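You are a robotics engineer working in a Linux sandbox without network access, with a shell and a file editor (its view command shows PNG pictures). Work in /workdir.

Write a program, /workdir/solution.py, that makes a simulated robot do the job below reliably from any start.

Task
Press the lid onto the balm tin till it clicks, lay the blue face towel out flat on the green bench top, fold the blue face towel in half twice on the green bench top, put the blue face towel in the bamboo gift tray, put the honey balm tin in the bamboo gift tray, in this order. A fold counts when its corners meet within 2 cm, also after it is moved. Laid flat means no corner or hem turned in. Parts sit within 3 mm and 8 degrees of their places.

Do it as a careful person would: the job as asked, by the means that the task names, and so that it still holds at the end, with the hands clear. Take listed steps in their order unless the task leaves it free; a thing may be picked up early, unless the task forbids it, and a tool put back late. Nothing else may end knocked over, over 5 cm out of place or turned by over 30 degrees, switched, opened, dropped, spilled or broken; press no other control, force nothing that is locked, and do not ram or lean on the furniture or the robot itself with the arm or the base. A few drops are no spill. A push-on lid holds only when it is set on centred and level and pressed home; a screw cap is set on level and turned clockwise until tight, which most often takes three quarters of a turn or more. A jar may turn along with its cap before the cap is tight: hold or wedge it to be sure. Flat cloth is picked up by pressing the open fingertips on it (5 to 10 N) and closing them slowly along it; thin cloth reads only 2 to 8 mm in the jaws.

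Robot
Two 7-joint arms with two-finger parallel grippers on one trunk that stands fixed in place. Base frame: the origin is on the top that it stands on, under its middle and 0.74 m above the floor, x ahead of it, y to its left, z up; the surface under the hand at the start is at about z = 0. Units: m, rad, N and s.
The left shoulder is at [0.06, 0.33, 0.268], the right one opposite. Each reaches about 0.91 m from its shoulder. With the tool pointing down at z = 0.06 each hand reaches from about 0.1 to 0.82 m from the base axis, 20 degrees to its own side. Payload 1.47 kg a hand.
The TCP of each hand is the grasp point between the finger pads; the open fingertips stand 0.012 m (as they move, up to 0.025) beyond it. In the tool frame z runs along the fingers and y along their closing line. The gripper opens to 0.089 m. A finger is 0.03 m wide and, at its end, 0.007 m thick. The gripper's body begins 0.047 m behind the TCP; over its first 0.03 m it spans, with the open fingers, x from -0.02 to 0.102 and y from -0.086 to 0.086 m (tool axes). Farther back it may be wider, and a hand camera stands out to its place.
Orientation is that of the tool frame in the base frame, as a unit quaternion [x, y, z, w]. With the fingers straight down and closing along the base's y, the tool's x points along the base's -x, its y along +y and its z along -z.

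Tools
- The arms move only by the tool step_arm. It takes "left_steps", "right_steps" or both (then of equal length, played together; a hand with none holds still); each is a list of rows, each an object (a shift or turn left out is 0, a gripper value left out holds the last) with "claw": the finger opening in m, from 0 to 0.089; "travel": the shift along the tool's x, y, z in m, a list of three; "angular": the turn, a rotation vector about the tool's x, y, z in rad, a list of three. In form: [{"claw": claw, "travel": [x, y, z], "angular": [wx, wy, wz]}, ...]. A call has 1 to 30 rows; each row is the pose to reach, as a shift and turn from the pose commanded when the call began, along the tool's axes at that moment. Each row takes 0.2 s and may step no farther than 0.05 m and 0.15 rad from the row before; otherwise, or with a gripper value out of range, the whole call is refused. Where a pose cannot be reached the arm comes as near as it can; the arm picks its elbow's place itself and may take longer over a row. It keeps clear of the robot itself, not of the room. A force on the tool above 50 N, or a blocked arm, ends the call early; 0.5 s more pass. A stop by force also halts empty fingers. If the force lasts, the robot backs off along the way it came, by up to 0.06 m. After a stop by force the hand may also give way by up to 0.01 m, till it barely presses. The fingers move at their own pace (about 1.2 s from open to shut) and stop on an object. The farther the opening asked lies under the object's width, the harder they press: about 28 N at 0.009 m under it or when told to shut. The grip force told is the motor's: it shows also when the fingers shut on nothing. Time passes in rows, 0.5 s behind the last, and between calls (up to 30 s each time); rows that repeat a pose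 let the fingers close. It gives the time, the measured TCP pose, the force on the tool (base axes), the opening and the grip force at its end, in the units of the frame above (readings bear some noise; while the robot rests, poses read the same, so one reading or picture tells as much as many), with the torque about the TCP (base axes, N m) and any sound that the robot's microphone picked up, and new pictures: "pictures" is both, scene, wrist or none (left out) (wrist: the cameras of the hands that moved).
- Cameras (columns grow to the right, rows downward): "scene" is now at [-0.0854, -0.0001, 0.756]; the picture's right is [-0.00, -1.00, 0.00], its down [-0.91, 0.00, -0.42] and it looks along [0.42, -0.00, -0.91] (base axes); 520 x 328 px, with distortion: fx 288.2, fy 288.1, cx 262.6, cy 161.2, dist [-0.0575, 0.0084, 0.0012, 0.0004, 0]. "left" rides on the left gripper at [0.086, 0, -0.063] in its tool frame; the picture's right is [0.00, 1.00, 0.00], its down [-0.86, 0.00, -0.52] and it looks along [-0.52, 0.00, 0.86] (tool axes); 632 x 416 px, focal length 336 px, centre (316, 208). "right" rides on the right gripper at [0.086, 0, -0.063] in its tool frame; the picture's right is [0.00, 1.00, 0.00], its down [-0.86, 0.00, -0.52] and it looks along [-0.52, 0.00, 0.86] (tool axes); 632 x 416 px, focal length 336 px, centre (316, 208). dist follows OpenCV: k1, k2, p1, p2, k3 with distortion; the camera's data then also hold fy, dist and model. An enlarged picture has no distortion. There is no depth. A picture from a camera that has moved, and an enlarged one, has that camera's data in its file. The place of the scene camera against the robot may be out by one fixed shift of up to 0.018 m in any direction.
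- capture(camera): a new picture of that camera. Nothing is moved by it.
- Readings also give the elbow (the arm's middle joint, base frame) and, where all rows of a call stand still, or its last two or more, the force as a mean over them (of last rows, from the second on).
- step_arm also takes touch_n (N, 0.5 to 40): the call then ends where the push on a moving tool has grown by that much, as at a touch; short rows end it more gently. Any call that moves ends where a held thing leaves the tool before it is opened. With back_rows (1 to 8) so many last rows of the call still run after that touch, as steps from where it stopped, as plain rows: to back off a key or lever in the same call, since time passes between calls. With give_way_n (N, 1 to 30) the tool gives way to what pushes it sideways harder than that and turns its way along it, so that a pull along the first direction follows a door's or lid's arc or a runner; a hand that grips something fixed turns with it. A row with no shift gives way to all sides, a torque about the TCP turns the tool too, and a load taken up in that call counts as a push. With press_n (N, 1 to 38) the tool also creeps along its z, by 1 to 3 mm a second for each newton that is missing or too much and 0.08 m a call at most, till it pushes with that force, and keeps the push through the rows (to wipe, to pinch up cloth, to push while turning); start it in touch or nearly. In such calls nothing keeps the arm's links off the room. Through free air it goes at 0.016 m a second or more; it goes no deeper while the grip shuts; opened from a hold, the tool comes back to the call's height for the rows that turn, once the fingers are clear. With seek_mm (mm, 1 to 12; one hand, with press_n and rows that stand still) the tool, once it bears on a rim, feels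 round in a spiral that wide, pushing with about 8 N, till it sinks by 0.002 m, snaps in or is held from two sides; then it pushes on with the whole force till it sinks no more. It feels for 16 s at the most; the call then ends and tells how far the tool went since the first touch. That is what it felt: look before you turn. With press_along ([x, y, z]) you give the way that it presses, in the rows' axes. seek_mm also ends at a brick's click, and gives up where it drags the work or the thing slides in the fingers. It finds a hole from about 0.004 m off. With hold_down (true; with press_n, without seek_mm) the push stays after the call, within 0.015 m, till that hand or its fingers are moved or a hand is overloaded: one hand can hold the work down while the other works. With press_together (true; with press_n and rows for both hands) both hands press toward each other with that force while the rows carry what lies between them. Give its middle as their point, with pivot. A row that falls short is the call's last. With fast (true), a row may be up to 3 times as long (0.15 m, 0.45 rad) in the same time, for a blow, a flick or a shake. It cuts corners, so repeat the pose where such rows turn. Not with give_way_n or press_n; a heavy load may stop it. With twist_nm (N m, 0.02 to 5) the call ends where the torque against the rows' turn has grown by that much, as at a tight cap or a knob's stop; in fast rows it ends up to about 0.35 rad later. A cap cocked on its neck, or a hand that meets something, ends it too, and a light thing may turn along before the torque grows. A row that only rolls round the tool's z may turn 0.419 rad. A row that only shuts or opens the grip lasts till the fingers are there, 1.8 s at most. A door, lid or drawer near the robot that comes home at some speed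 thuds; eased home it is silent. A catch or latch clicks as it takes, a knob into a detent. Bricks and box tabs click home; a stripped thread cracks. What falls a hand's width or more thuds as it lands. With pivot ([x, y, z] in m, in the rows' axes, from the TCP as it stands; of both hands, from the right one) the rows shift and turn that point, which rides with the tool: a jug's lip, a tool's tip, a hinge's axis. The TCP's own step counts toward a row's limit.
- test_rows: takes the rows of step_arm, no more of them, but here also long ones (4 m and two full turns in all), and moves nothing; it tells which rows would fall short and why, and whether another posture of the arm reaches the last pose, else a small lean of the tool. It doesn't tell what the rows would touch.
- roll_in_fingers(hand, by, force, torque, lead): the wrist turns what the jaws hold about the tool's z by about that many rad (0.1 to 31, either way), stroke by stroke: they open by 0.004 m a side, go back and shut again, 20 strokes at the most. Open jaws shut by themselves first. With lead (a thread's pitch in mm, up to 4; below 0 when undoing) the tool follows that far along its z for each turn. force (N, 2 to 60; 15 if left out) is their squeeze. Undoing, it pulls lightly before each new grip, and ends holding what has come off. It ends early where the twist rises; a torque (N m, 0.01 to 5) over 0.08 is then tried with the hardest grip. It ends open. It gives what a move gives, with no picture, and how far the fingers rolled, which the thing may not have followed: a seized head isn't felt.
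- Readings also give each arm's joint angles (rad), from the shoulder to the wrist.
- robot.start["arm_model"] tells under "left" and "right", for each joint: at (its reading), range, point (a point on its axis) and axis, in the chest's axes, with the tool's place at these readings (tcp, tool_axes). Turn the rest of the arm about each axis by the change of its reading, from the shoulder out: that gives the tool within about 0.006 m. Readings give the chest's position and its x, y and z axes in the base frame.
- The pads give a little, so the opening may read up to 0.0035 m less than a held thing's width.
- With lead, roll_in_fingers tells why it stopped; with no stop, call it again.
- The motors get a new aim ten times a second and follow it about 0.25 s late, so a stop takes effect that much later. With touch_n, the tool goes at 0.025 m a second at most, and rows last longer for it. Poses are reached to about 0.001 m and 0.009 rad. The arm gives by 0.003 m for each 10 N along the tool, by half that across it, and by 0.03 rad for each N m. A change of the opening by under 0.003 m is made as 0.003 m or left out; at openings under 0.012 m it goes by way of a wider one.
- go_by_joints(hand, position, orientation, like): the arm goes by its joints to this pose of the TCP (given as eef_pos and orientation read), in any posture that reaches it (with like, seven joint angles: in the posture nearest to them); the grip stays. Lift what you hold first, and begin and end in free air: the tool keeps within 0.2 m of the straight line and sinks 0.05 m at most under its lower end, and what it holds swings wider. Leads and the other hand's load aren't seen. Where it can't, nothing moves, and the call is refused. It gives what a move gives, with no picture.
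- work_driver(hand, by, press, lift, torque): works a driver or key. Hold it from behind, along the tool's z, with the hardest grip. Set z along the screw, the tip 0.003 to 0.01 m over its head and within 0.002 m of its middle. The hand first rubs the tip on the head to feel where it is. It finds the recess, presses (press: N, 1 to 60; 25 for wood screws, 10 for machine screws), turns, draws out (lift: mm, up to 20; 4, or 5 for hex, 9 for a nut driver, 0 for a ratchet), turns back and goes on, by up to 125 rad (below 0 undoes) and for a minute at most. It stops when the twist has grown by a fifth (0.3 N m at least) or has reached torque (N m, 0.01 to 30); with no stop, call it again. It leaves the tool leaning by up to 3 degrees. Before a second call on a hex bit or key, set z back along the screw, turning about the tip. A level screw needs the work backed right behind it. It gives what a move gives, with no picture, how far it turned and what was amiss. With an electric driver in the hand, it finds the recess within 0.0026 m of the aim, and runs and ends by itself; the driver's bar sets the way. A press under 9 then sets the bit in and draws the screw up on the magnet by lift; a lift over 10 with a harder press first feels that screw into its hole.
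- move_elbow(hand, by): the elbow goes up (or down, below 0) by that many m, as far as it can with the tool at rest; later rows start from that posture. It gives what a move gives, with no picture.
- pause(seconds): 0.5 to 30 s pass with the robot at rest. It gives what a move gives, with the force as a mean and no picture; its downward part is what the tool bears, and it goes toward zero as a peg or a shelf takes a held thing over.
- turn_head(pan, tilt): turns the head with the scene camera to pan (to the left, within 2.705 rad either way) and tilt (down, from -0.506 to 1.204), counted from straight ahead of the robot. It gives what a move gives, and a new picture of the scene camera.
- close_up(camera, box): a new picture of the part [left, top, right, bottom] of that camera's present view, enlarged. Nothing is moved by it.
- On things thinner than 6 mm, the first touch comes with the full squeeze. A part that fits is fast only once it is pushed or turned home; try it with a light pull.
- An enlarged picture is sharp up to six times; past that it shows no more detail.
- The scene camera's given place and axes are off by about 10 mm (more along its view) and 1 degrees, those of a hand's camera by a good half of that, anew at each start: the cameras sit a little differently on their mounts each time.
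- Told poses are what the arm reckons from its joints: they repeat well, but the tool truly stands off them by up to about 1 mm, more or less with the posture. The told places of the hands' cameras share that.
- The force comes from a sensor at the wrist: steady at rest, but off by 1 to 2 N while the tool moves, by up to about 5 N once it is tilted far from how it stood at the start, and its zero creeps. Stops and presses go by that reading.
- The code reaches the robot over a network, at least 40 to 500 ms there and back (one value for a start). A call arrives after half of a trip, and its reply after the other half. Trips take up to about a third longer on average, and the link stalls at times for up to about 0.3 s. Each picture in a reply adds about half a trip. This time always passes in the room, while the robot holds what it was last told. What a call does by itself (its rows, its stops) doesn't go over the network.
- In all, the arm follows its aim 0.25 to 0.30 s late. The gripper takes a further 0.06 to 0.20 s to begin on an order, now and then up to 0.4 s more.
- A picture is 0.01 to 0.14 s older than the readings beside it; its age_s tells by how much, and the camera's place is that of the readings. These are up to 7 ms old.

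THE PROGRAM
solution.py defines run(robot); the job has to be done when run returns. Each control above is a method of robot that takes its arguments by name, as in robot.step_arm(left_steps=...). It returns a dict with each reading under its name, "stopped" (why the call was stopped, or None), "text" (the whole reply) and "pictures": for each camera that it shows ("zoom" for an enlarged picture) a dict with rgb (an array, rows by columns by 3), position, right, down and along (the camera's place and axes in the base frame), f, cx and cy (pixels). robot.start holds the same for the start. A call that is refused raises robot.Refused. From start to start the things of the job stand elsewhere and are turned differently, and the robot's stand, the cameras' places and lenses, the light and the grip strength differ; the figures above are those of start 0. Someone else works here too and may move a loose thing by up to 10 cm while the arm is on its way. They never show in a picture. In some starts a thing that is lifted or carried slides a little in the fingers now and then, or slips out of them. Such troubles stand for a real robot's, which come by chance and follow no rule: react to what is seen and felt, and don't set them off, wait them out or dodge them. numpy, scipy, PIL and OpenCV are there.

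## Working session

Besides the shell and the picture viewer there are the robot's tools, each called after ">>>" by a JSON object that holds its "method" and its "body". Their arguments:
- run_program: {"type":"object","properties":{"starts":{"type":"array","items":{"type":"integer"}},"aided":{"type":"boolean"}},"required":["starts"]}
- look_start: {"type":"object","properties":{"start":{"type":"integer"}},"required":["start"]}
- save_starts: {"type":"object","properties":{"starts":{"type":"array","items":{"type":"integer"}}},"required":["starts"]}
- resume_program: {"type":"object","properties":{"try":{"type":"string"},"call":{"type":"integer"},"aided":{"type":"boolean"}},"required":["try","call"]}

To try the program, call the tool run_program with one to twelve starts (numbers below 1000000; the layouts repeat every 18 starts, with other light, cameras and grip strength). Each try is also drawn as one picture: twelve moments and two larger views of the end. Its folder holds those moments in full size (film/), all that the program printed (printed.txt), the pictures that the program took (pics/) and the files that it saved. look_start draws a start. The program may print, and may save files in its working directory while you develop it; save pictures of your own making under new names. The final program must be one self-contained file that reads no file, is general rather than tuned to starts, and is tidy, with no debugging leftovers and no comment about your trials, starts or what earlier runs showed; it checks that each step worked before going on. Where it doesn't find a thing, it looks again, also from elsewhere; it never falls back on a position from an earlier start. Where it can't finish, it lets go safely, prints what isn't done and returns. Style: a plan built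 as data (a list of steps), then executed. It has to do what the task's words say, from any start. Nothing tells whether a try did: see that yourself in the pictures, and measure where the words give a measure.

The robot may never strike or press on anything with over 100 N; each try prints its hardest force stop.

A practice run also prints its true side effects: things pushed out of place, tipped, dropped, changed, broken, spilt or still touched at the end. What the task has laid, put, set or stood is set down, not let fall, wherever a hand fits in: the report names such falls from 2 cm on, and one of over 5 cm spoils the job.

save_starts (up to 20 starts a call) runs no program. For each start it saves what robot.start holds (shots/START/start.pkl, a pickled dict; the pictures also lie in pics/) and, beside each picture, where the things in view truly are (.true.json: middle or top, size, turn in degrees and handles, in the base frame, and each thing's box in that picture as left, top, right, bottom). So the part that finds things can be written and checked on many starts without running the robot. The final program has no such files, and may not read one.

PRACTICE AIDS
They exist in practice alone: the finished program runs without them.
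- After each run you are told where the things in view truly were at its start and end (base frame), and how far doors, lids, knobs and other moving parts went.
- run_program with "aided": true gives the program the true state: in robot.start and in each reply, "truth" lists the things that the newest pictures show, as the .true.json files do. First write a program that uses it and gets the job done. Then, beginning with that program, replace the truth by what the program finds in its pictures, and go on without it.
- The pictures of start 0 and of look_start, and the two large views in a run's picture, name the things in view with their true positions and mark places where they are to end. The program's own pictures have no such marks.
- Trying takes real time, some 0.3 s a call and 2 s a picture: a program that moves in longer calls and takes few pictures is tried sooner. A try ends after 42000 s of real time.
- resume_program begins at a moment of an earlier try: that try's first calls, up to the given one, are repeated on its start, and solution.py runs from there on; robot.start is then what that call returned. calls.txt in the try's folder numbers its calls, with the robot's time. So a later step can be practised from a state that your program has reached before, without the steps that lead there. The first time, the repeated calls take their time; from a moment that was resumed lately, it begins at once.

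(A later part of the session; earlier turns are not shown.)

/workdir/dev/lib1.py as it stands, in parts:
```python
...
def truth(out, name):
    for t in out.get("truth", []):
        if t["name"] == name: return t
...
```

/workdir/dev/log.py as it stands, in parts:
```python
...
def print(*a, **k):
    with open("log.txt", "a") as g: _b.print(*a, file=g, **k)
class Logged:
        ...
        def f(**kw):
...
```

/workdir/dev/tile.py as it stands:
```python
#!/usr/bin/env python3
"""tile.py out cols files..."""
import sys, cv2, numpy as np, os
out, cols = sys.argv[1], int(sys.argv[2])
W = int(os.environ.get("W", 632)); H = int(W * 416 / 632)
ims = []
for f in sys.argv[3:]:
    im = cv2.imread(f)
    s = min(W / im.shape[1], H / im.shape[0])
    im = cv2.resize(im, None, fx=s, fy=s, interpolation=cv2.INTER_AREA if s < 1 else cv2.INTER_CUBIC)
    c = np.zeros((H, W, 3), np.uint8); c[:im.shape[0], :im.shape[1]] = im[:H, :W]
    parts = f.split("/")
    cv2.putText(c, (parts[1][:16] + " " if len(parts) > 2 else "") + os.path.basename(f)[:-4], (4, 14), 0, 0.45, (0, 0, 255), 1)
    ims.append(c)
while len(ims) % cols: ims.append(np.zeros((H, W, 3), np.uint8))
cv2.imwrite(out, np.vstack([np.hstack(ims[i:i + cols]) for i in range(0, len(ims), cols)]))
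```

>>> {"method": "run_program", "body": {"starts": [54,55,56,57,58,60,61,62,63,66,68,70], "aided": true}}

```text
start 54: the program ran to its end; ended at 223 s after 105 calls; force stops 0; side effects: none; picture: runs/041_start54/film.png
truly, at the start (base frame, m): balm tin lid middle [0.208, 0.346, 0.013], turned -105.0 degrees; blue face towel middle [0.337, -0.326, 0.02], its own corners [[0.337, -0.219, 0.017], [0.42, -0.267, 0.003], [0.398, -0.281, 0.028], [0.184, -0.374, 0.004]], 27% lying open; green bench top top [0.314, 0.005, 0.0], turned -90.0 degrees; bamboo gift tray inside top [0.465, 0.284, 0.005], turned -8.0 degrees; honey balm tin middle [0.287, 0.231, 0.022], turned 96.0 degrees; bamboo gift tray middle [0.465, 0.284, 0.014], turned -8.0 degrees; balm board middle [0.257, 0.3, 0.005], turned -90.0 degrees
truly, at the end (base frame, m): balm tin lid middle [0.208, 0.346, 0.013], turned -105.0 degrees; blue face towel middle [0.466, 0.252, 0.017], its own corners [[0.534, 0.334, 0.008], [0.534, 0.363, 0.008], [0.529, 0.364, 0.014], [0.474, 0.253, 0.029]], 26% lying open; green bench top top [0.314, 0.005, 0.0], turned -90.0 degrees; bamboo gift tray inside top [0.465, 0.284, 0.005], turned -8.0 degrees; honey balm tin middle [0.287, 0.231, 0.022], turned 96.0 degrees; bamboo gift tray middle [0.465, 0.284, 0.014], turned -8.0 degrees; balm board middle [0.257, 0.3, 0.005], turned -90.0 degrees
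undone 0 spread 125/127 alarms [] real 686

start 55: the program ran to its end; ended at 254 s after 124 calls; force stops 0; side effects: none; picture: runs/041_start55/film.png
truly, at the start (base frame, m): balm tin lid middle [0.097, 0.176, 0.006], turned -11.0 degrees; blue face towel middle [0.435, -0.24, 0.02], its own corners [[0.42, -0.137, 0.019], [0.509, -0.172, 0.003], [0.487, -0.183, 0.029], [0.297, -0.32, 0.003]], 26% lying open; green bench top top [0.314, 0.005, 0.0], turned -90.0 degrees; bamboo gift tray inside top [0.475, 0.335, 0.005], turned -9.0 degrees; honey balm tin middle [0.286, 0.235, 0.022], turned 45.0 degrees; bamboo gift tray middle [0.475, 0.335, 0.014], turned -9.0 degrees; balm board middle [0.257, 0.3, 0.005], turned -90.0 degrees
truly, at the end (base frame, m): balm tin lid middle [0.097, 0.176, 0.006], turned -11.0 degrees; blue face towel middle [0.47, 0.337, 0.017], its own corners [[0.551, 0.434, 0.009], [0.546, 0.421, 0.008], [0.541, 0.43, 0.028], [0.548, 0.436, 0.015]], 26% lying open; green bench top top [0.314, 0.005, 0.0], turned -90.0 degrees; bamboo gift tray inside top [0.475, 0.335, 0.005], turned -9.0 degrees; honey balm tin middle [0.286, 0.235, 0.022], turned 45.0 degrees; bamboo gift tray middle [0.475, 0.335, 0.014], turned -9.0 degrees; balm board middle [0.257, 0.3, 0.005], turned -90.0 degrees
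undone 0 spread 15/22 alarms [] real 809

start 56: the program ran to its end; ended at 318 s after 138 calls; force stops 0; side effects: none; picture: runs/041_start56/film.png
truly, at the start (base frame, m): balm tin lid middle [0.195, 0.453, 0.006], turned -119.0 degrees; blue face towel middle [0.338, -0.289, 0.02], its own corners [[0.335, -0.178, 0.015], [0.415, -0.23, 0.003], [0.403, -0.247, 0.022], [0.181, -0.332, 0.004]], 27% lying open; green bench top top [0.315, 0.005, 0.0], turned -90.0 degrees; bamboo gift tray inside top [0.459, 0.331, 0.005], turned -6.0 degrees; honey balm tin middle [0.235, 0.341, 0.022], turned -33.0 degrees
truly, at the end (base frame, m): blue face towel middle [0.448, -0.131, 0.003], its own corners [[0.606, 0.066, 0.014], [0.315, 0.087, 0.007], [0.292, -0.331, 0.003], [0.589, -0.344, 0.005]], 100% lying open; green bench top top [0.315, 0.005, 0.0], turned -90.0 degrees; bamboo gift tray inside top [0.459, 0.331, 0.005], turned -6.0 degrees; honey balm tin middle [0.235, 0.341, 0.022], turned -33.0 degrees; bamboo gift tray middle [0.459, 0.331, 0.014], turned -6.0 degrees; balm board middle [0.257, 0.3, 0.005], turned -90.0 degrees
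undone 3 spread 511/511 alarms [] real 1003

start 57: the program ran to its end; ended at 382 s after 176 calls; force stops 0; side effects: none; picture: runs/041_start57/film.png
truly, at the start (base frame, m): balm tin lid middle [0.151, 0.538, 0.006], turned -61.0 degrees; blue face towel middle [0.414, -0.185, 0.02], its own corners [[0.368, -0.078, 0.007], [0.47, -0.101, 0.003], [0.469, -0.121, 0.003], [0.298, -0.256, 0.003]], 28% lying open; green bench top top [0.315, 0.105, 0.0], turned -90.0 degrees; bamboo gift tray inside top [0.464, 0.383, 0.005], turned 6.0 degrees; honey balm tin middle [0.227, 0.342, 0.022], turned -132.0 degrees
truly, at the end (base frame, m): balm tin lid middle [0.151, 0.538, 0.006], turned -61.0 degrees; blue face towel middle [0.471, 0.354, 0.016], its own corners [[0.529, 0.47, 0.02], [0.519, 0.461, 0.024], [0.526, 0.445, 0.008], [0.526, 0.468, 0.013]], 26% lying open; green bench top top [0.315, 0.105, 0.0], turned -90.0 degrees; bamboo gift tray inside top [0.464, 0.383, 0.005], turned 6.0 degrees; honey balm tin middle [0.227, 0.342, 0.022], turned -132.0 degrees; bamboo gift tray middle [0.464, 0.383, 0.014], turned 6.0 degrees; balm board middle [0.257, 0.4, 0.005], turned -90.0 degrees
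undone 0 spread 25/28 alarms [] real 1234

start 58: the program ran to its end; ended at 272 s after 135 calls; force stops 0; side effects: none; picture: runs/041_start58/film.png
truly, at the start (base frame, m): balm tin lid middle [0.255, 0.294, 0.012], turned 72.0 degrees; blue face towel middle [0.386, -0.237, 0.02], its own corners [[0.382, -0.125, 0.013], [0.464, -0.176, 0.003], [0.451, -0.198, 0.027], [0.234, -0.271, 0.003]], 27% lying open; green bench top top [0.315, 0.105, 0.0], turned -90.0 degrees; bamboo gift tray inside top [0.474, 0.399, 0.005], turned -8.0 degrees; honey balm tin middle [0.19, 0.369, 0.021], turned 156.0 degrees; bamboo gift tray middle [0.474, 0.399, 0.014], turned -8.0 degrees; balm board middle [0.241, 0.38, 0.005], turned -98.0 degrees
truly, at the end (base frame, m): balm tin lid middle [0.255, 0.294, 0.012], turned 72.0 degrees; blue face towel middle [0.468, 0.371, 0.018], its own corners [[0.549, 0.461, 0.014], [0.545, 0.457, 0.008], [0.534, 0.468, 0.026], [0.542, 0.476, 0.017]], 26% lying open; green bench top top [0.315, 0.105, 0.0], turned -90.0 degrees; bamboo gift tray inside top [0.474, 0.399, 0.005], turned -8.0 degrees; honey balm tin middle [0.19, 0.369, 0.021], turned 156.0 degrees; bamboo gift tray middle [0.474, 0.399, 0.014], turned -8.0 degrees; balm board middle [0.241, 0.38, 0.005], turned -98.0 degrees
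undone 0 spread 19/24 alarms [] real 885

start 60: the program ran to its end; ended at 346 s after 145 calls; force stops 0; side effects: none; picture: runs/041_start60/film.png
truly, at the start (base frame, m): balm tin lid middle [0.065, 0.177, 0.006], turned -65.0 degrees; blue face towel middle [0.399, -0.428, 0.021], its own corners [[0.403, -0.318, 0.02], [0.484, -0.372, 0.003], [0.468, -0.394, 0.016], [0.244, -0.464, 0.003]], 27% lying open; green bench top top [0.314, -0.195, 0.0], turned -90.0 degrees; bamboo gift tray inside top [0.475, 0.096, 0.005], turned -4.0 degrees; honey balm tin middle [0.29, -0.011, 0.021], turned -138.0 degrees; bamboo gift tray middle [0.475, 0.096, 0.014], turned -4.0 degrees; balm board middle [0.241, 0.071, 0.005], turned -78.0 degrees
truly, at the end (base frame, m): balm tin lid middle [0.065, 0.177, 0.006], turned -65.0 degrees; blue face towel middle [0.501, -0.333, 0.007], its own corners [[0.553, -0.091, 0.003], [0.454, -0.257, 0.009], [0.541, -0.595, 0.005], [0.315, -0.402, 0.005]], 60% lying open; green bench top top [0.314, -0.195, 0.0], turned -90.0 degrees; bamboo gift tray inside top [0.486, 0.084, 0.005], turned -2.0 degrees; honey balm tin middle [0.29, -0.011, 0.021], turned -138.0 degrees
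undone 4 spread 504/504 alarms [] real 1000

start 61: the program ran to its end; ended at 305 s after 141 calls; force stops 0; side effects: none; picture: runs/041_start61/film.png
truly, at the start (base frame, m): balm tin lid middle [0.168, 0.187, 0.006], turned -87.0 degrees; blue face towel middle [0.432, -0.245, 0.022], its own corners [[0.398, -0.141, 0.003], [0.491, -0.169, 0.003], [0.466, -0.198, 0.025], [0.316, -0.304, 0.003]], 26% lying open; green bench top top [0.315, 0.005, 0.0], turned -90.0 degrees; bamboo gift tray inside top [0.445, 0.305, 0.005], turned -2.0 degrees; honey balm tin middle [0.224, 0.378, 0.022], turned 24.0 degrees; bamboo gift tray middle [0.445, 0.305, 0.014], turned -2.0 degrees; balm board middle [0.257, 0.3, 0.005], turned -90.0 degrees
truly, at the end (base frame, m): balm tin lid middle [0.168, 0.187, 0.006], turned -87.0 degrees; blue face towel middle [0.496, -0.15, 0.006], its own corners [[0.539, 0.056, 0.019], [0.582, 0.056, 0.003], [0.587, -0.354, 0.01], [0.555, -0.349, 0.017]], 55% lying open; green bench top top [0.315, 0.005, 0.0], turned -90.0 degrees; bamboo gift tray inside top [0.445, 0.305, 0.005], turned -2.0 degrees; bamboo gift tray middle [0.445, 0.305, 0.014], turned -2.0 degrees; balm board middle [0.257, 0.3, 0.005], turned -90.0 degrees
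undone 4 spread 413/413 alarms [] real 995

start 62: the program ran to its end; ended at 415 s after 164 calls; force stops 0; side effects: none; picture: runs/041_start62/film.png
truly, at the start (base frame, m): balm tin lid middle [-0.006, 0.209, 0.006], turned 130.0 degrees; blue face towel middle [0.296, -0.32, 0.021], its own corners [[0.267, -0.212, 0.003], [0.364, -0.243, 0.003], [0.333, -0.261, 0.011], [0.166, -0.358, 0.014]], 26% lying open; green bench top top [0.215, -0.095, 0.0], turned -90.0 degrees; bamboo gift tray inside top [0.373, 0.223, 0.005], turned -2.0 degrees; honey balm tin middle [0.194, 0.184, 0.022], turned -73.0 degrees; bamboo gift tray middle [0.373, 0.223, 0.014], turned -2.0 degrees; balm board middle [0.157, 0.2, 0.005], turned -90.0 degrees
truly, at the end (base frame, m): balm tin lid middle [-0.006, 0.209, 0.006], turned 130.0 degrees; blue face towel middle [0.371, 0.224, 0.017], its own corners [[0.437, 0.332, 0.008], [0.436, 0.318, 0.008], [0.423, 0.328, 0.027], [0.431, 0.332, 0.014]], 26% lying open; green bench top top [0.215, -0.095, 0.0], turned -90.0 degrees; bamboo gift tray inside top [0.373, 0.223, 0.005], turned -2.0 degrees; honey balm tin middle [0.194, 0.184, 0.022], turned -73.0 degrees; bamboo gift tray middle [0.373, 0.223, 0.014], turned -2.0 degrees; balm board middle [0.157, 0.2, 0.005], turned -90.0 degrees
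undone 0 spread 16/25 alarms [] real 1305

start 63: the program ran to its end; ended at 392 s after 173 calls; force stops 0; side effects: none; picture: runs/041_start63/film.png
truly, at the start (base frame, m): balm tin lid middle [0.227, 0.445, 0.006], turned 51.0 degrees; blue face towel middle [0.317, -0.307, 0.021], its own corners [[0.266, -0.216, 0.025], [0.366, -0.219, 0.003], [0.339, -0.244, 0.011], [0.2, -0.409, 0.004]], 27% lying open; green bench top top [0.315, 0.005, 0.0], turned -90.0 degrees; bamboo gift tray inside top [0.447, 0.288, 0.005], turned -5.0 degrees; honey balm tin middle [0.188, 0.271, 0.022], turned 55.0 degrees; bamboo gift tray middle [0.447, 0.288, 0.014], turned -5.0 degrees; balm board middle [0.229, 0.293, 0.005], turned -101.0 degrees
truly, at the end (base frame, m): blue face towel middle [0.439, -0.17, 0.003], its own corners [[0.29, 0.039, 0.003], [0.586, 0.037, 0.003], [0.595, -0.375, 0.008], [0.3, -0.378, 0.007]], 100% lying open; green bench top top [0.315, 0.005, 0.0], turned -90.0 degrees; bamboo gift tray inside top [0.447, 0.288, 0.005], turned -5.0 degrees; honey balm tin middle [0.188, 0.271, 0.022], turned 55.0 degrees; bamboo gift tray middle [0.447, 0.288, 0.014], turned -5.0 degrees; balm board middle [0.229, 0.293, 0.005], turned -101.0 degrees
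undone 3 spread 514/514 alarms [] real 1195

start 66: the program ran to its end; ended at 338 s after 163 calls; force stops 0; side effects: none; picture: runs/041_start66/film.png
truly, at the start (base frame, m): balm tin lid middle [0.12, 0.561, 0.006], turned 43.0 degrees; blue face towel middle [0.375, -0.255, 0.02], its own corners [[0.374, -0.146, 0.01], [0.455, -0.2, 0.003], [0.439, -0.216, 0.016], [0.223, -0.299, 0.004]], 27% lying open; green bench top top [0.264, 0.105, 0.0], turned -90.0 degrees; bamboo gift tray inside top [0.427, 0.402, 0.005], turned -7.0 degrees; honey balm tin middle [0.205, 0.326, 0.022], turned 46.0 degrees
truly, at the end (base frame, m): blue face towel middle [0.404, -0.069, 0.003], its own corners [[0.258, 0.139, 0.003], [0.553, 0.135, 0.008], [0.554, -0.276, 0.01], [0.257, -0.278, 0.003]], 100% lying open; green bench top top [0.264, 0.105, 0.0], turned -90.0 degrees; bamboo gift tray inside top [0.427, 0.402, 0.005], turned -7.0 degrees; honey balm tin middle [0.205, 0.326, 0.022], turned 46.0 degrees; bamboo gift tray middle [0.427, 0.402, 0.014], turned -7.0 degrees; balm board middle [0.207, 0.4, 0.005], turned -90.0 degrees
undone 3 spread 510/510 alarms [] real 1073

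start 68: the program ran to its end; ended at 196 s after 94 calls; force stops 0; side effects: none; picture: runs/041_start68/film.png
truly, at the start (base frame, m): balm tin lid middle [0.228, 0.438, 0.013], turned 104.0 degrees; blue face towel middle [0.334, -0.19, 0.02], its own corners [[0.341, -0.083, 0.013], [0.421, -0.135, 0.003], [0.396, -0.147, 0.009], [0.185, -0.214, 0.004]], 26% lying open; green bench top top [0.265, 0.055, 0.0], turned -90.0 degrees; bamboo gift tray inside top [0.401, 0.386, 0.005], turned -2.0 degrees; honey balm tin middle [0.24, 0.268, 0.022], turned 95.0 degrees; balm board middle [0.207, 0.35, 0.005], turned -90.0 degrees; bamboo gift tray middle [0.401, 0.386, 0.014], turned -2.0 degrees
truly, at the end (base frame, m): balm tin lid middle [0.228, 0.438, 0.013], turned 104.0 degrees; blue face towel middle [0.408, -0.093, 0.003], its own corners [[0.26, 0.113, 0.003], [0.557, 0.113, 0.003], [0.563, -0.3, 0.006], [0.266, -0.305, 0.003]], 100% lying open; green bench top top [0.265, 0.055, 0.0], turned -90.0 degrees; bamboo gift tray inside top [0.401, 0.386, 0.005], turned -2.0 degrees; honey balm tin middle [0.24, 0.268, 0.022], turned 95.0 degrees; bamboo gift tray middle [0.401, 0.386, 0.014], turned -2.0 degrees; balm board middle [0.207, 0.35, 0.005], turned -90.0 degrees
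undone 3 spread 512/512 alarms [] real 573

start 70: the program ran to its end; ended at 372 s after 162 calls; force stops 0; side effects: none; picture: runs/041_start70/film.png
truly, at the start (base frame, m): balm tin lid middle [0.216, 0.497, 0.011], turned 144.0 degrees; blue face towel middle [0.455, -0.187, 0.02], its own corners [[0.449, -0.077, 0.008], [0.534, -0.125, 0.003], [0.518, -0.144, 0.022], [0.303, -0.235, 0.004]], 26% lying open; green bench top top [0.314, 0.105, 0.0], turned -90.0 degrees; bamboo gift tray inside top [0.473, 0.421, 0.005], turned -9.0 degrees; honey balm tin middle [0.29, 0.346, 0.022], turned -84.0 degrees
truly, at the end (base frame, m): blue face towel middle [0.443, -0.104, 0.003], its own corners [[0.298, 0.106, 0.003], [0.595, 0.098, 0.003], [0.592, -0.314, 0.01], [0.298, -0.31, 0.003]], 100% lying open; green bench top top [0.314, 0.105, 0.0], turned -90.0 degrees; bamboo gift tray inside top [0.473, 0.421, 0.005], turned -9.0 degrees; honey balm tin middle [0.29, 0.346, 0.022], turned -84.0 degrees; bamboo gift tray middle [0.473, 0.421, 0.014], turned -9.0 degrees; balm board middle [0.257, 0.4, 0.005], turned -90.0 degrees
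undone 3 spread 513/513 alarms [] real 1203
```

```bash
cd /workdir; cat > dev/steps.sh <<'E'
#!/bin/bash
# steps.sh runs... : one line of steps and troubles per run
for r in "$@"; do echo "== $r $(grep -h ^JOB $r/log.txt)"; grep -h "^[a-z]\|trouble\|lies_in\|\] step_arm\|go_by\|move_elbow" $r/log.txt | sed -E 's/.*lies_in ([0-9]) (True|False).*spread (.*)/[\1\2 \3]/; s/lay the towel out flat/L/; s/fold the towel in half again/F2/; s/fold the towel in half/F1/; s/put the towel in the tray/P/; s/find the bench.*//; s/.*go_by_joints.*/gbj/; s/  trouble: /!/; s/stand the tin on the bench/stand/; s/set the lid on the tin/cover/; s/press the lid till it clicks/press/; s/set the tin out.*/aside/; s/put the tin in the tray/PT/; s/take the hands clear/clear/' | cut -c1-150 | tr '\n' ' '; echo; done
E
chmod +x dev/steps.sh; dev/steps.sh runs/041_*; python3 dev/folds.py runs/041_*
```

```text
== runs/041_start54 JOB dict(ROLL={1:-0.09,2:-0.15},BITE={4:(0.053,0.35)})
 gbj L gbj [1False 0.420] L [1True 1.005] F1 [2True 0.507] F2 [4True 0.250] P 
== runs/041_start55 JOB dict(INSET={2:0.045},BITE={4:(0.075,0.25)})
 gbj L [1False 0.437] L [1False 1.013] L [1True 1.012] F1 [2True 0.512] F2 [4True 0.250] P gbj 
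== runs/041_start56 JOB {}
 gbj L [1False 0.584] L [1True 1.010] F1 [2True 0.513] F2 !the towel's corner is not where it showed [4False 0.272] [2False 0.280] [1False 0.284] L gbj [1False 0.569] L gbj [1True 1.009] 
== runs/041_start57 JOB dict(ROLL={1:-0.09,2:-0.15},BITE={4:(0.053,0.35)})
 gbj L gbj gbj [1False 0.349] L gbj gbj gbj [1False 0.292] L gbj gbj gbj [1False 0.382] L gbj gbj gbj [1False 0.630] L gbj gbj gbj [1True 1.003] F1 gbj gbj [2True 0.504] F2 [4True 0.250] P 
== runs/041_start58 JOB dict(ROLL={1:-0.09,2:-0.15},BITE={4:(0.053,0.35)})
 gbj L gbj gbj gbj gbj gbj [1False 0.428] L gbj gbj [1False 0.976] L [1True 1.010] F1 gbj gbj gbj [2True 0.514] F2 [4True 0.256] P 
== runs/041_start60 JOB dict(INSET={2:0.045},BITE={4:(0.075,0.25)})
 gbj gbj L gbj [1False 0.430] L [1False 0.989] L [1True 1.005] F1 !the towel's corner is not where it showed [2False 0.555] [1False 0.564] L [1False 0.604] L !the towel's corner is not where it showed [1False 0.603] L !the left hand doesn't hold the towel [1False 0.599] 
== runs/041_start61 JOB {}
 gbj L [1False 0.436] L [1False 0.942] L [1False 0.925] L gbj [1False 0.970] L gbj [1True 1.018] F1 !the towel's corner is not where it showed [2False 0.557] [1False 0.568] L !the right hand doesn't hold the towel [1False 0.560] 
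== runs/041_start62 JOB dict(INSET={2:0.045},BITE={4:(0.075,0.25)})
 gbj L gbj [1False 0.301] L [1False 0.254] L gbj [1False 0.575] L [1False 0.949] L [1True 1.013] F1 gbj [2True 0.514] F2 [4True 0.254] P gbj 
== runs/041_start63 JOB {}
 gbj L gbj gbj [1False 0.495] L [1False 0.962] L [1True 1.006] F1 gbj [2True 0.510] F2 !the towel's corner is not where it showed [4False 0.270] [2False 0.277] [1False 0.280] L !the right hand doesn't hold the towel [1False 0.278] L gbj [1False 0.577] L gbj [1True 0.996] 
== runs/041_start66 JOB dict(ROLL={2:0.7},INSET={2:0.07})
 gbj L gbj gbj gbj gbj gbj [1False 0.418] L gbj gbj [1True 0.996] F1 gbj !the towel's corner is not where it showed [2False 0.549] [1False 0.555] L gbj gbj gbj gbj gbj [1False 0.555] L gbj gbj [1False 0.847] L gbj gbj gbj [1True 1.006] 
== runs/041_start68 JOB {}
 gbj L gbj gbj [1False 0.422] L [1False 1.003] L gbj gbj gbj [1True 1.010] F1 gbj    [84] step_arm  ["right hand out of reach, approached as far as the arm can: row 2 (row 2: the arm would meet the robot's body; short by 0.006 m and !a hand fell short [2False 0.998] [1True 1.011] 
== runs/041_start70 JOB dict(ROLL={2:0.7},INSET={2:0.07})
 gbj L gbj gbj gbj gbj gbj [1False 0.434] L gbj gbj gbj [1True 0.989] F1 gbj !the towel's corner is not where it showed gbj [2False 0.549] [1False 0.558] L gbj gbj gbj gbj [1False 0.584] L gbj gbj [1False 0.756] L gbj [1True 1.008] 
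== runs/041_start54
  fold1 True [('0.0039', '20.3'), ('0.0047', '21.0')] A-B (  7   4 z12) D-C (  8   6 z15) B [582.  27.] C [ 596. -389.] [('0.145 0.418 0.146 0.422', '0.0054')]
  lies4  True [('0.0068', '11.2')] A (  7   4 z 9) D (  3   6 z17) C (-64 -100 z24) Bz 4 max 126 [('0.146 0.211 0.146 0.204', '0.0038')]
  packed True [('0.0088', '21.1')] A (  0  29 z 8) D ( -5  30 z14) C (-60 -81 z29) Bz 8 max 125 
  end    True [('0.0088', '21.1')] A (  0  29 z 8) D ( -5  30 z14) C (-60 -81 z29) Bz 8 max 125 
== runs/041_start55
  fold1 True [('0.0047', '27.7'), ('0.0053', '27.8')] A-B (  5   6 z16) D-C (  8   7 z10) B [571.  83.] C [ 580. -335.] [('0.148 0.42  0.147 0.419', '0.0040')]
  lies4  True [('0.0075', '13.7')] A (  6   5 z11) D (  1  10 z18) C ( -7   0 z24) Bz 3 max 14 [('0.149 0.211 0.145 0.201', '0.0047')]
  packed True [('0.016', '25.8')] A (  5  13 z 9) D (  2  15 z15) C ( -5   9 z28) Bz 8 max 15 
  end    True [('0.016', '25.8')] A (  5  13 z 9) D (  2  15 z15) C ( -5   9 z28) Bz 8 max 15 
== runs/041_start56
  fold1 True [('0.0042', '12.1'), ('0.0053', '12.4')] A-B (  6   1 z10) D-C (  8   2 z17) B [582.  84.] C [ 574. -333.] [('0.147 0.419 0.149 0.419', '0.0038')]
  lies4  False [('0.011', '19.7')] A (  6   2 z 9) D (  0 -36 z16) C ( -4 -46 z23) Bz 4 max 49 [('0.147 0.223 0.147 0.225', '0.0050')]
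== runs/041_start57
  fold1 True [('0.004', '28.2'), ('0.004', '28.0')] A-B (  2   3 z15) D-C ( 15   7 z16) B [582. 102.] C [ 573. -313.] [('0.141 0.42  0.148 0.421', '0.0057')]
  lies4  True [('0.0064', '20.6')] A (  3   4 z13) D (  6   5 z20) C ( -7  -3 z22) Bz 3 max 15 [('0.148 0.209 0.144 0.205', '0.0042')]
  packed True [('0.0176', '26.7')] A (  0  23 z13) D (  3  25 z20) C ( -7  16 z24) Bz 8 max 25 
  end    True [('0.0176', '26.7')] A (  0  23 z13) D (  3  25 z20) C ( -7  16 z24) Bz 8 max 25 
== runs/041_start58
  fold1 True [('0.0065', '4.5'), ('0.0065', '5.3')] A-B (  4   5 z18) D-C ( 10   6 z14) B [577. 100.] C [ 580. -318.] [('0.146 0.419 0.149 0.422', '0.0037')]
  lies4  True [('0.0117', '28.2')] A (  6   5 z10) D ( -3  12 z14) C (-12   1 z23) Bz 3 max 18 [('0.154 0.216 0.142 0.203', '0.0091')]
  packed True [('0.0091', '28.3')] A (  4   4 z14) D ( -3  19 z17) C (-11  11 z26) Bz 8 max 19 
  end    True [('0.0091', '28.3')] A (  4   4 z14) D ( -3  19 z17) C (-11  11 z26) Bz 8 max 19 
== runs/041_start60
  fold1 False [('0.0056', '14.1'), ('0.0048', '19.9')] A-B (-37   3 z 9) D-C (-35   4 z16) B [ 562. -146.] C [ 570. -561.] [('0.162 0.412 0.161 0.418', '0.0067')]
== runs/041_start61
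  fold1 False [('0.0044', '27.9'), ('0.0044', '27.9')] A-B (-43  -1 z19) D-C (-34   4 z17) B [576.  63.] C [ 580. -355.] [('0.163 0.413 0.161 0.418', '0.0075')]
== runs/041_start62
  fold1 True [('0.0047', '17.9'), ('0.0044', '27.5')] A-B (  1   6 z21) D-C (  6   8 z17) B [483. -87.] C [ 502. -505.] [('0.148 0.422 0.147 0.419', '0.0033')]
  lies4  True [('0.0073', '19.6')] A (  4   7 z10) D ( -5  12 z12) C (-12   2 z21) Bz 3 max 17 [('0.152 0.213 0.144 0.201', '0.0067')]
  packed True [('0.0156', '25.8')] A (  1  14 z 8) D ( -5  14 z14) C (-13  10 z27) Bz 8 max 16 
  end    True [('0.0156', '25.8')] A (  1  14 z 8) D ( -5  14 z14) C (-13  10 z27) Bz 8 max 16 
== runs/041_start63
  fold1 True [('0.0047', '27.7'), ('0.0056', '17.6')] A-B (  5   2 z17) D-C (  8   6 z16) B [571.  43.] C [ 577. -376.] [('0.148 0.416 0.145 0.422', '0.0050')]
  lies4  False [('0.0105', '26.8')] A (  5   3 z15) D (  2 -26 z19) C ( -3 -42 z23) Bz 3 max 46 [('0.147 0.224 0.147 0.222', '0.0038')]
== runs/041_start66
  fold1 False [('0.0032', '27.8'), ('0.0049', '17.1')] A-B (-34   4 z13) D-C (-31   6 z14) B [539. 130.] C [ 552. -285.] [('0.161 0.415 0.16  0.416', '0.0089')]
== runs/041_start68
  fold1 False [('0.006', '16.4'), ('0.0077', '16.3')] A-B (-297   0 z 3) D-C (-297  -5 z 3) B [557. 113.] C [ 563. -300.] [('0.293 0.409 0.293 0.413', '0.0057')]
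== runs/041_start70
  fold1 False [('0.0049', '6.1'), ('0.0052', '13.0')] A-B (-38   1 z 9) D-C (-30   7 z17) B [574. 104.] C [ 596. -312.] [('0.161 0.415 0.161 0.413', '0.0106')]
```

```bash
cd /workdir && cat > dev/at.py <<'E'
#!/usr/bin/env python3
"""at.py run n... : picture files of the calls numbered n in log.txt"""
import sys,json,glob,os,numpy as np
def files(run):
    T=[json.loads(l) for l in open(run+'/truth.jsonl')]
    P=[f for f in sorted(glob.glob(run+'/pics/*.png'),key=lambda f:int(os.path.basename(f).split('_')[0])) if not os.path.basename(f).startswith('000') and os.path.exists(f[:-4]+'.json')]
    out={};i=0
    for t in T:
        for cam,pos in t['cams'].items():
            for j in range(i,len(P)):
                if P[j].endswith(cam+'.png') and np.abs(np.array(json.load(open(P[j][:-4]+'.json'))['position'])-pos).max()<1e-6:
                    out[t['n']]=(P[j],t); i=j+1; break
    return out
if __name__=='__main__':
    F=files(sys.argv[1])
    for n in sys.argv[2:]:
        print(F[max(k for k in F if k<=int(n))][0],end=' ')
E
chmod +x dev/at.py; for s in 60 61 66 70 56 63; do grep -B6 -m1 "not where it showed" runs/041_start$s/log.txt | grep -v OWN | cut -c1-200; done
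```

```text
   grips {'left': ([0.293, -0.17, 0.0, -1.543, 0.087, -0.005], 0.038), 'right': ([0.304, -0.544, 0.0, 1.599, 0.087, 0.008], 0.038)}
[81] t=197.4 real=595 pinched | l [ 0.294 -0.171  0.004 -1.544  0.089 -0.009] F[0.6, -0.2, 7.5] w=0.0056 g=14.1 | r [ 0.307 -0.546  0.003  1.601  0.1    0.   ] F[1.9, 1.2, 6.7] w=0.0048 g=19.9
   sight left [ 0.56  -0.146] -> [ 0.564 -0.144] [-176.  -88.]
[83] t=201.5 real=614  | l [ 0.498 -0.16   0.036 -1.542 -0.15  -0.011] F[0.0, -0.4, 0.0] w=0.0032 g=19.9
  trouble: the towel's corner is not where it showed
   grips {'left': ([0.308, 0.042, 0.0, -1.557, 0.087, -0.001], 0.038), 'right': ([0.313, -0.336, 0.0, 1.585, 0.087, 0.003], 0.038)}
[115] t=253.6 real=871 pinched | l [ 0.309  0.041  0.003 -1.557  0.089 -0.006] F[0.2, 0.0, 6.9] w=0.0044 g=27.9 | r [ 0.316 -0.335  0.003  1.582  0.098  0.005] F[1.7, 0.6, 6.4] w=0.0044 g=27.9
   sight left [0.571 0.061] -> [0.578 0.068] [-173.  -84.]
[117] t=257.5 real=892  | l [ 0.509  0.046  0.037 -1.559 -0.149 -0.002] F[-0.3, -0.2, -0.4] w=0.0044 g=27.9
  trouble: the towel's corner is not where it showed
[70] t=149.9 real=481 pinched | l [ 0.275  0.106  0.003 -1.521  0.091 -0.003] F[1.5, 0.2, 7.9] w=0.0032 g=27.8 | r [ 0.291 -0.266  0.003  1.616  0.099  0.011] F[0.9, 1.9, 6.3] w=0.0049 g=17.1
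   [72] go_by_joints  []
   sight left [0.541 0.128] -> [0.544 0.133] [-178.  -84.]
[74] t=156.8 real=514  | l [ 0.48   0.113  0.04  -1.52  -0.153 -0.004] F[-0.1, -0.7, -0.1] w=0.0032 g=27.6
  trouble: the towel's corner is not where it showed
[71] t=165.0 real=569 pinched | l [ 0.31   0.07   0.003 -1.503  0.092 -0.001] F[1.5, 0.2, 6.9] w=0.0049 g=6.1 | r [ 0.335 -0.301  0.003  1.642  0.091  0.013] F[-0.3, 0.3, 7.7] w=0.0052 g=13.0
   [73] go_by_joints  []
   sight left [0.575 0.102] -> [0.578 0.107] [-173.  -85.]
[75] t=172.5 real=599  | l [ 0.514  0.085  0.04  -1.503 -0.15  -0.008] F[-0.5, 0.2, -0.1] w=0.0043 g=5.0
  trouble: the towel's corner is not where it showed
   sight right [ 0.588 -0.333] -> [ 0.585 -0.332] [ 89. 179.]
[74] t=175.0 real=546  | r [ 0.528 -0.332  0.084 -0.018  0.007  0.152] F[-0.4, 0.6, 0.2] w=0.0433 g=0.1
   grips {'right': ([0.525, -0.317, 0.0, -0.016, 0.002, 0.153], 0.043)}
[79] t=183.2 real=571 pinched | r [ 0.527 -0.315  0.005 -0.012  0.009  0.156] F[-1.4, 2.7, 9.1] w=0.011 g=19.7
  trouble: the towel's corner is not where it showed
   sight right [ 0.58 -0.37] -> [ 0.583 -0.37 ] [ 95. 179.]
[99] t=219.8 real=663  | r [ 0.521 -0.372  0.083  0.062 -0.009  0.156] F[0.1, 0.0, -0.1] w=0.0428 g=0.0
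   grips {'right': ([0.523, -0.354, 0.0, 0.065, 0.003, 0.153], 0.043)}
[104] t=228.4 real=698 pinched | r [ 0.525 -0.353  0.005  0.074  0.012  0.155] F[-0.7, 3.1, 8.8] w=0.0105 g=26.8
  trouble: the towel's corner is not where it showed
```

```bash
cd /workdir && W=480 dev/tile.py v/t.png 3 $(dev/at.py runs/041_start60 84) $(dev/at.py runs/041_start61 118) $(dev/at.py runs/041_start66 75) $(dev/at.py runs/041_start70 76) $(dev/at.py runs/041_start56 81) $(dev/at.py runs/041_start63 106) $(for s in 54 55 57 58 62; do n=$(grep -A12 "fold the towel in half again" runs/041_start$s/log.txt | grep -o "^\[[0-9]*\].*real=[0-9]*  | r" | sed -n 2p | grep -o "^\[[0-9]*" | tr -d '['); dev/at.py runs/041_start$s $n; done)  $(dev/at.py runs/041_start54 $(grep "packed" runs/041_start54/log.txt | grep -o "^\[[0-9]*" | tr -d '['))
```

```text
(no output)
```

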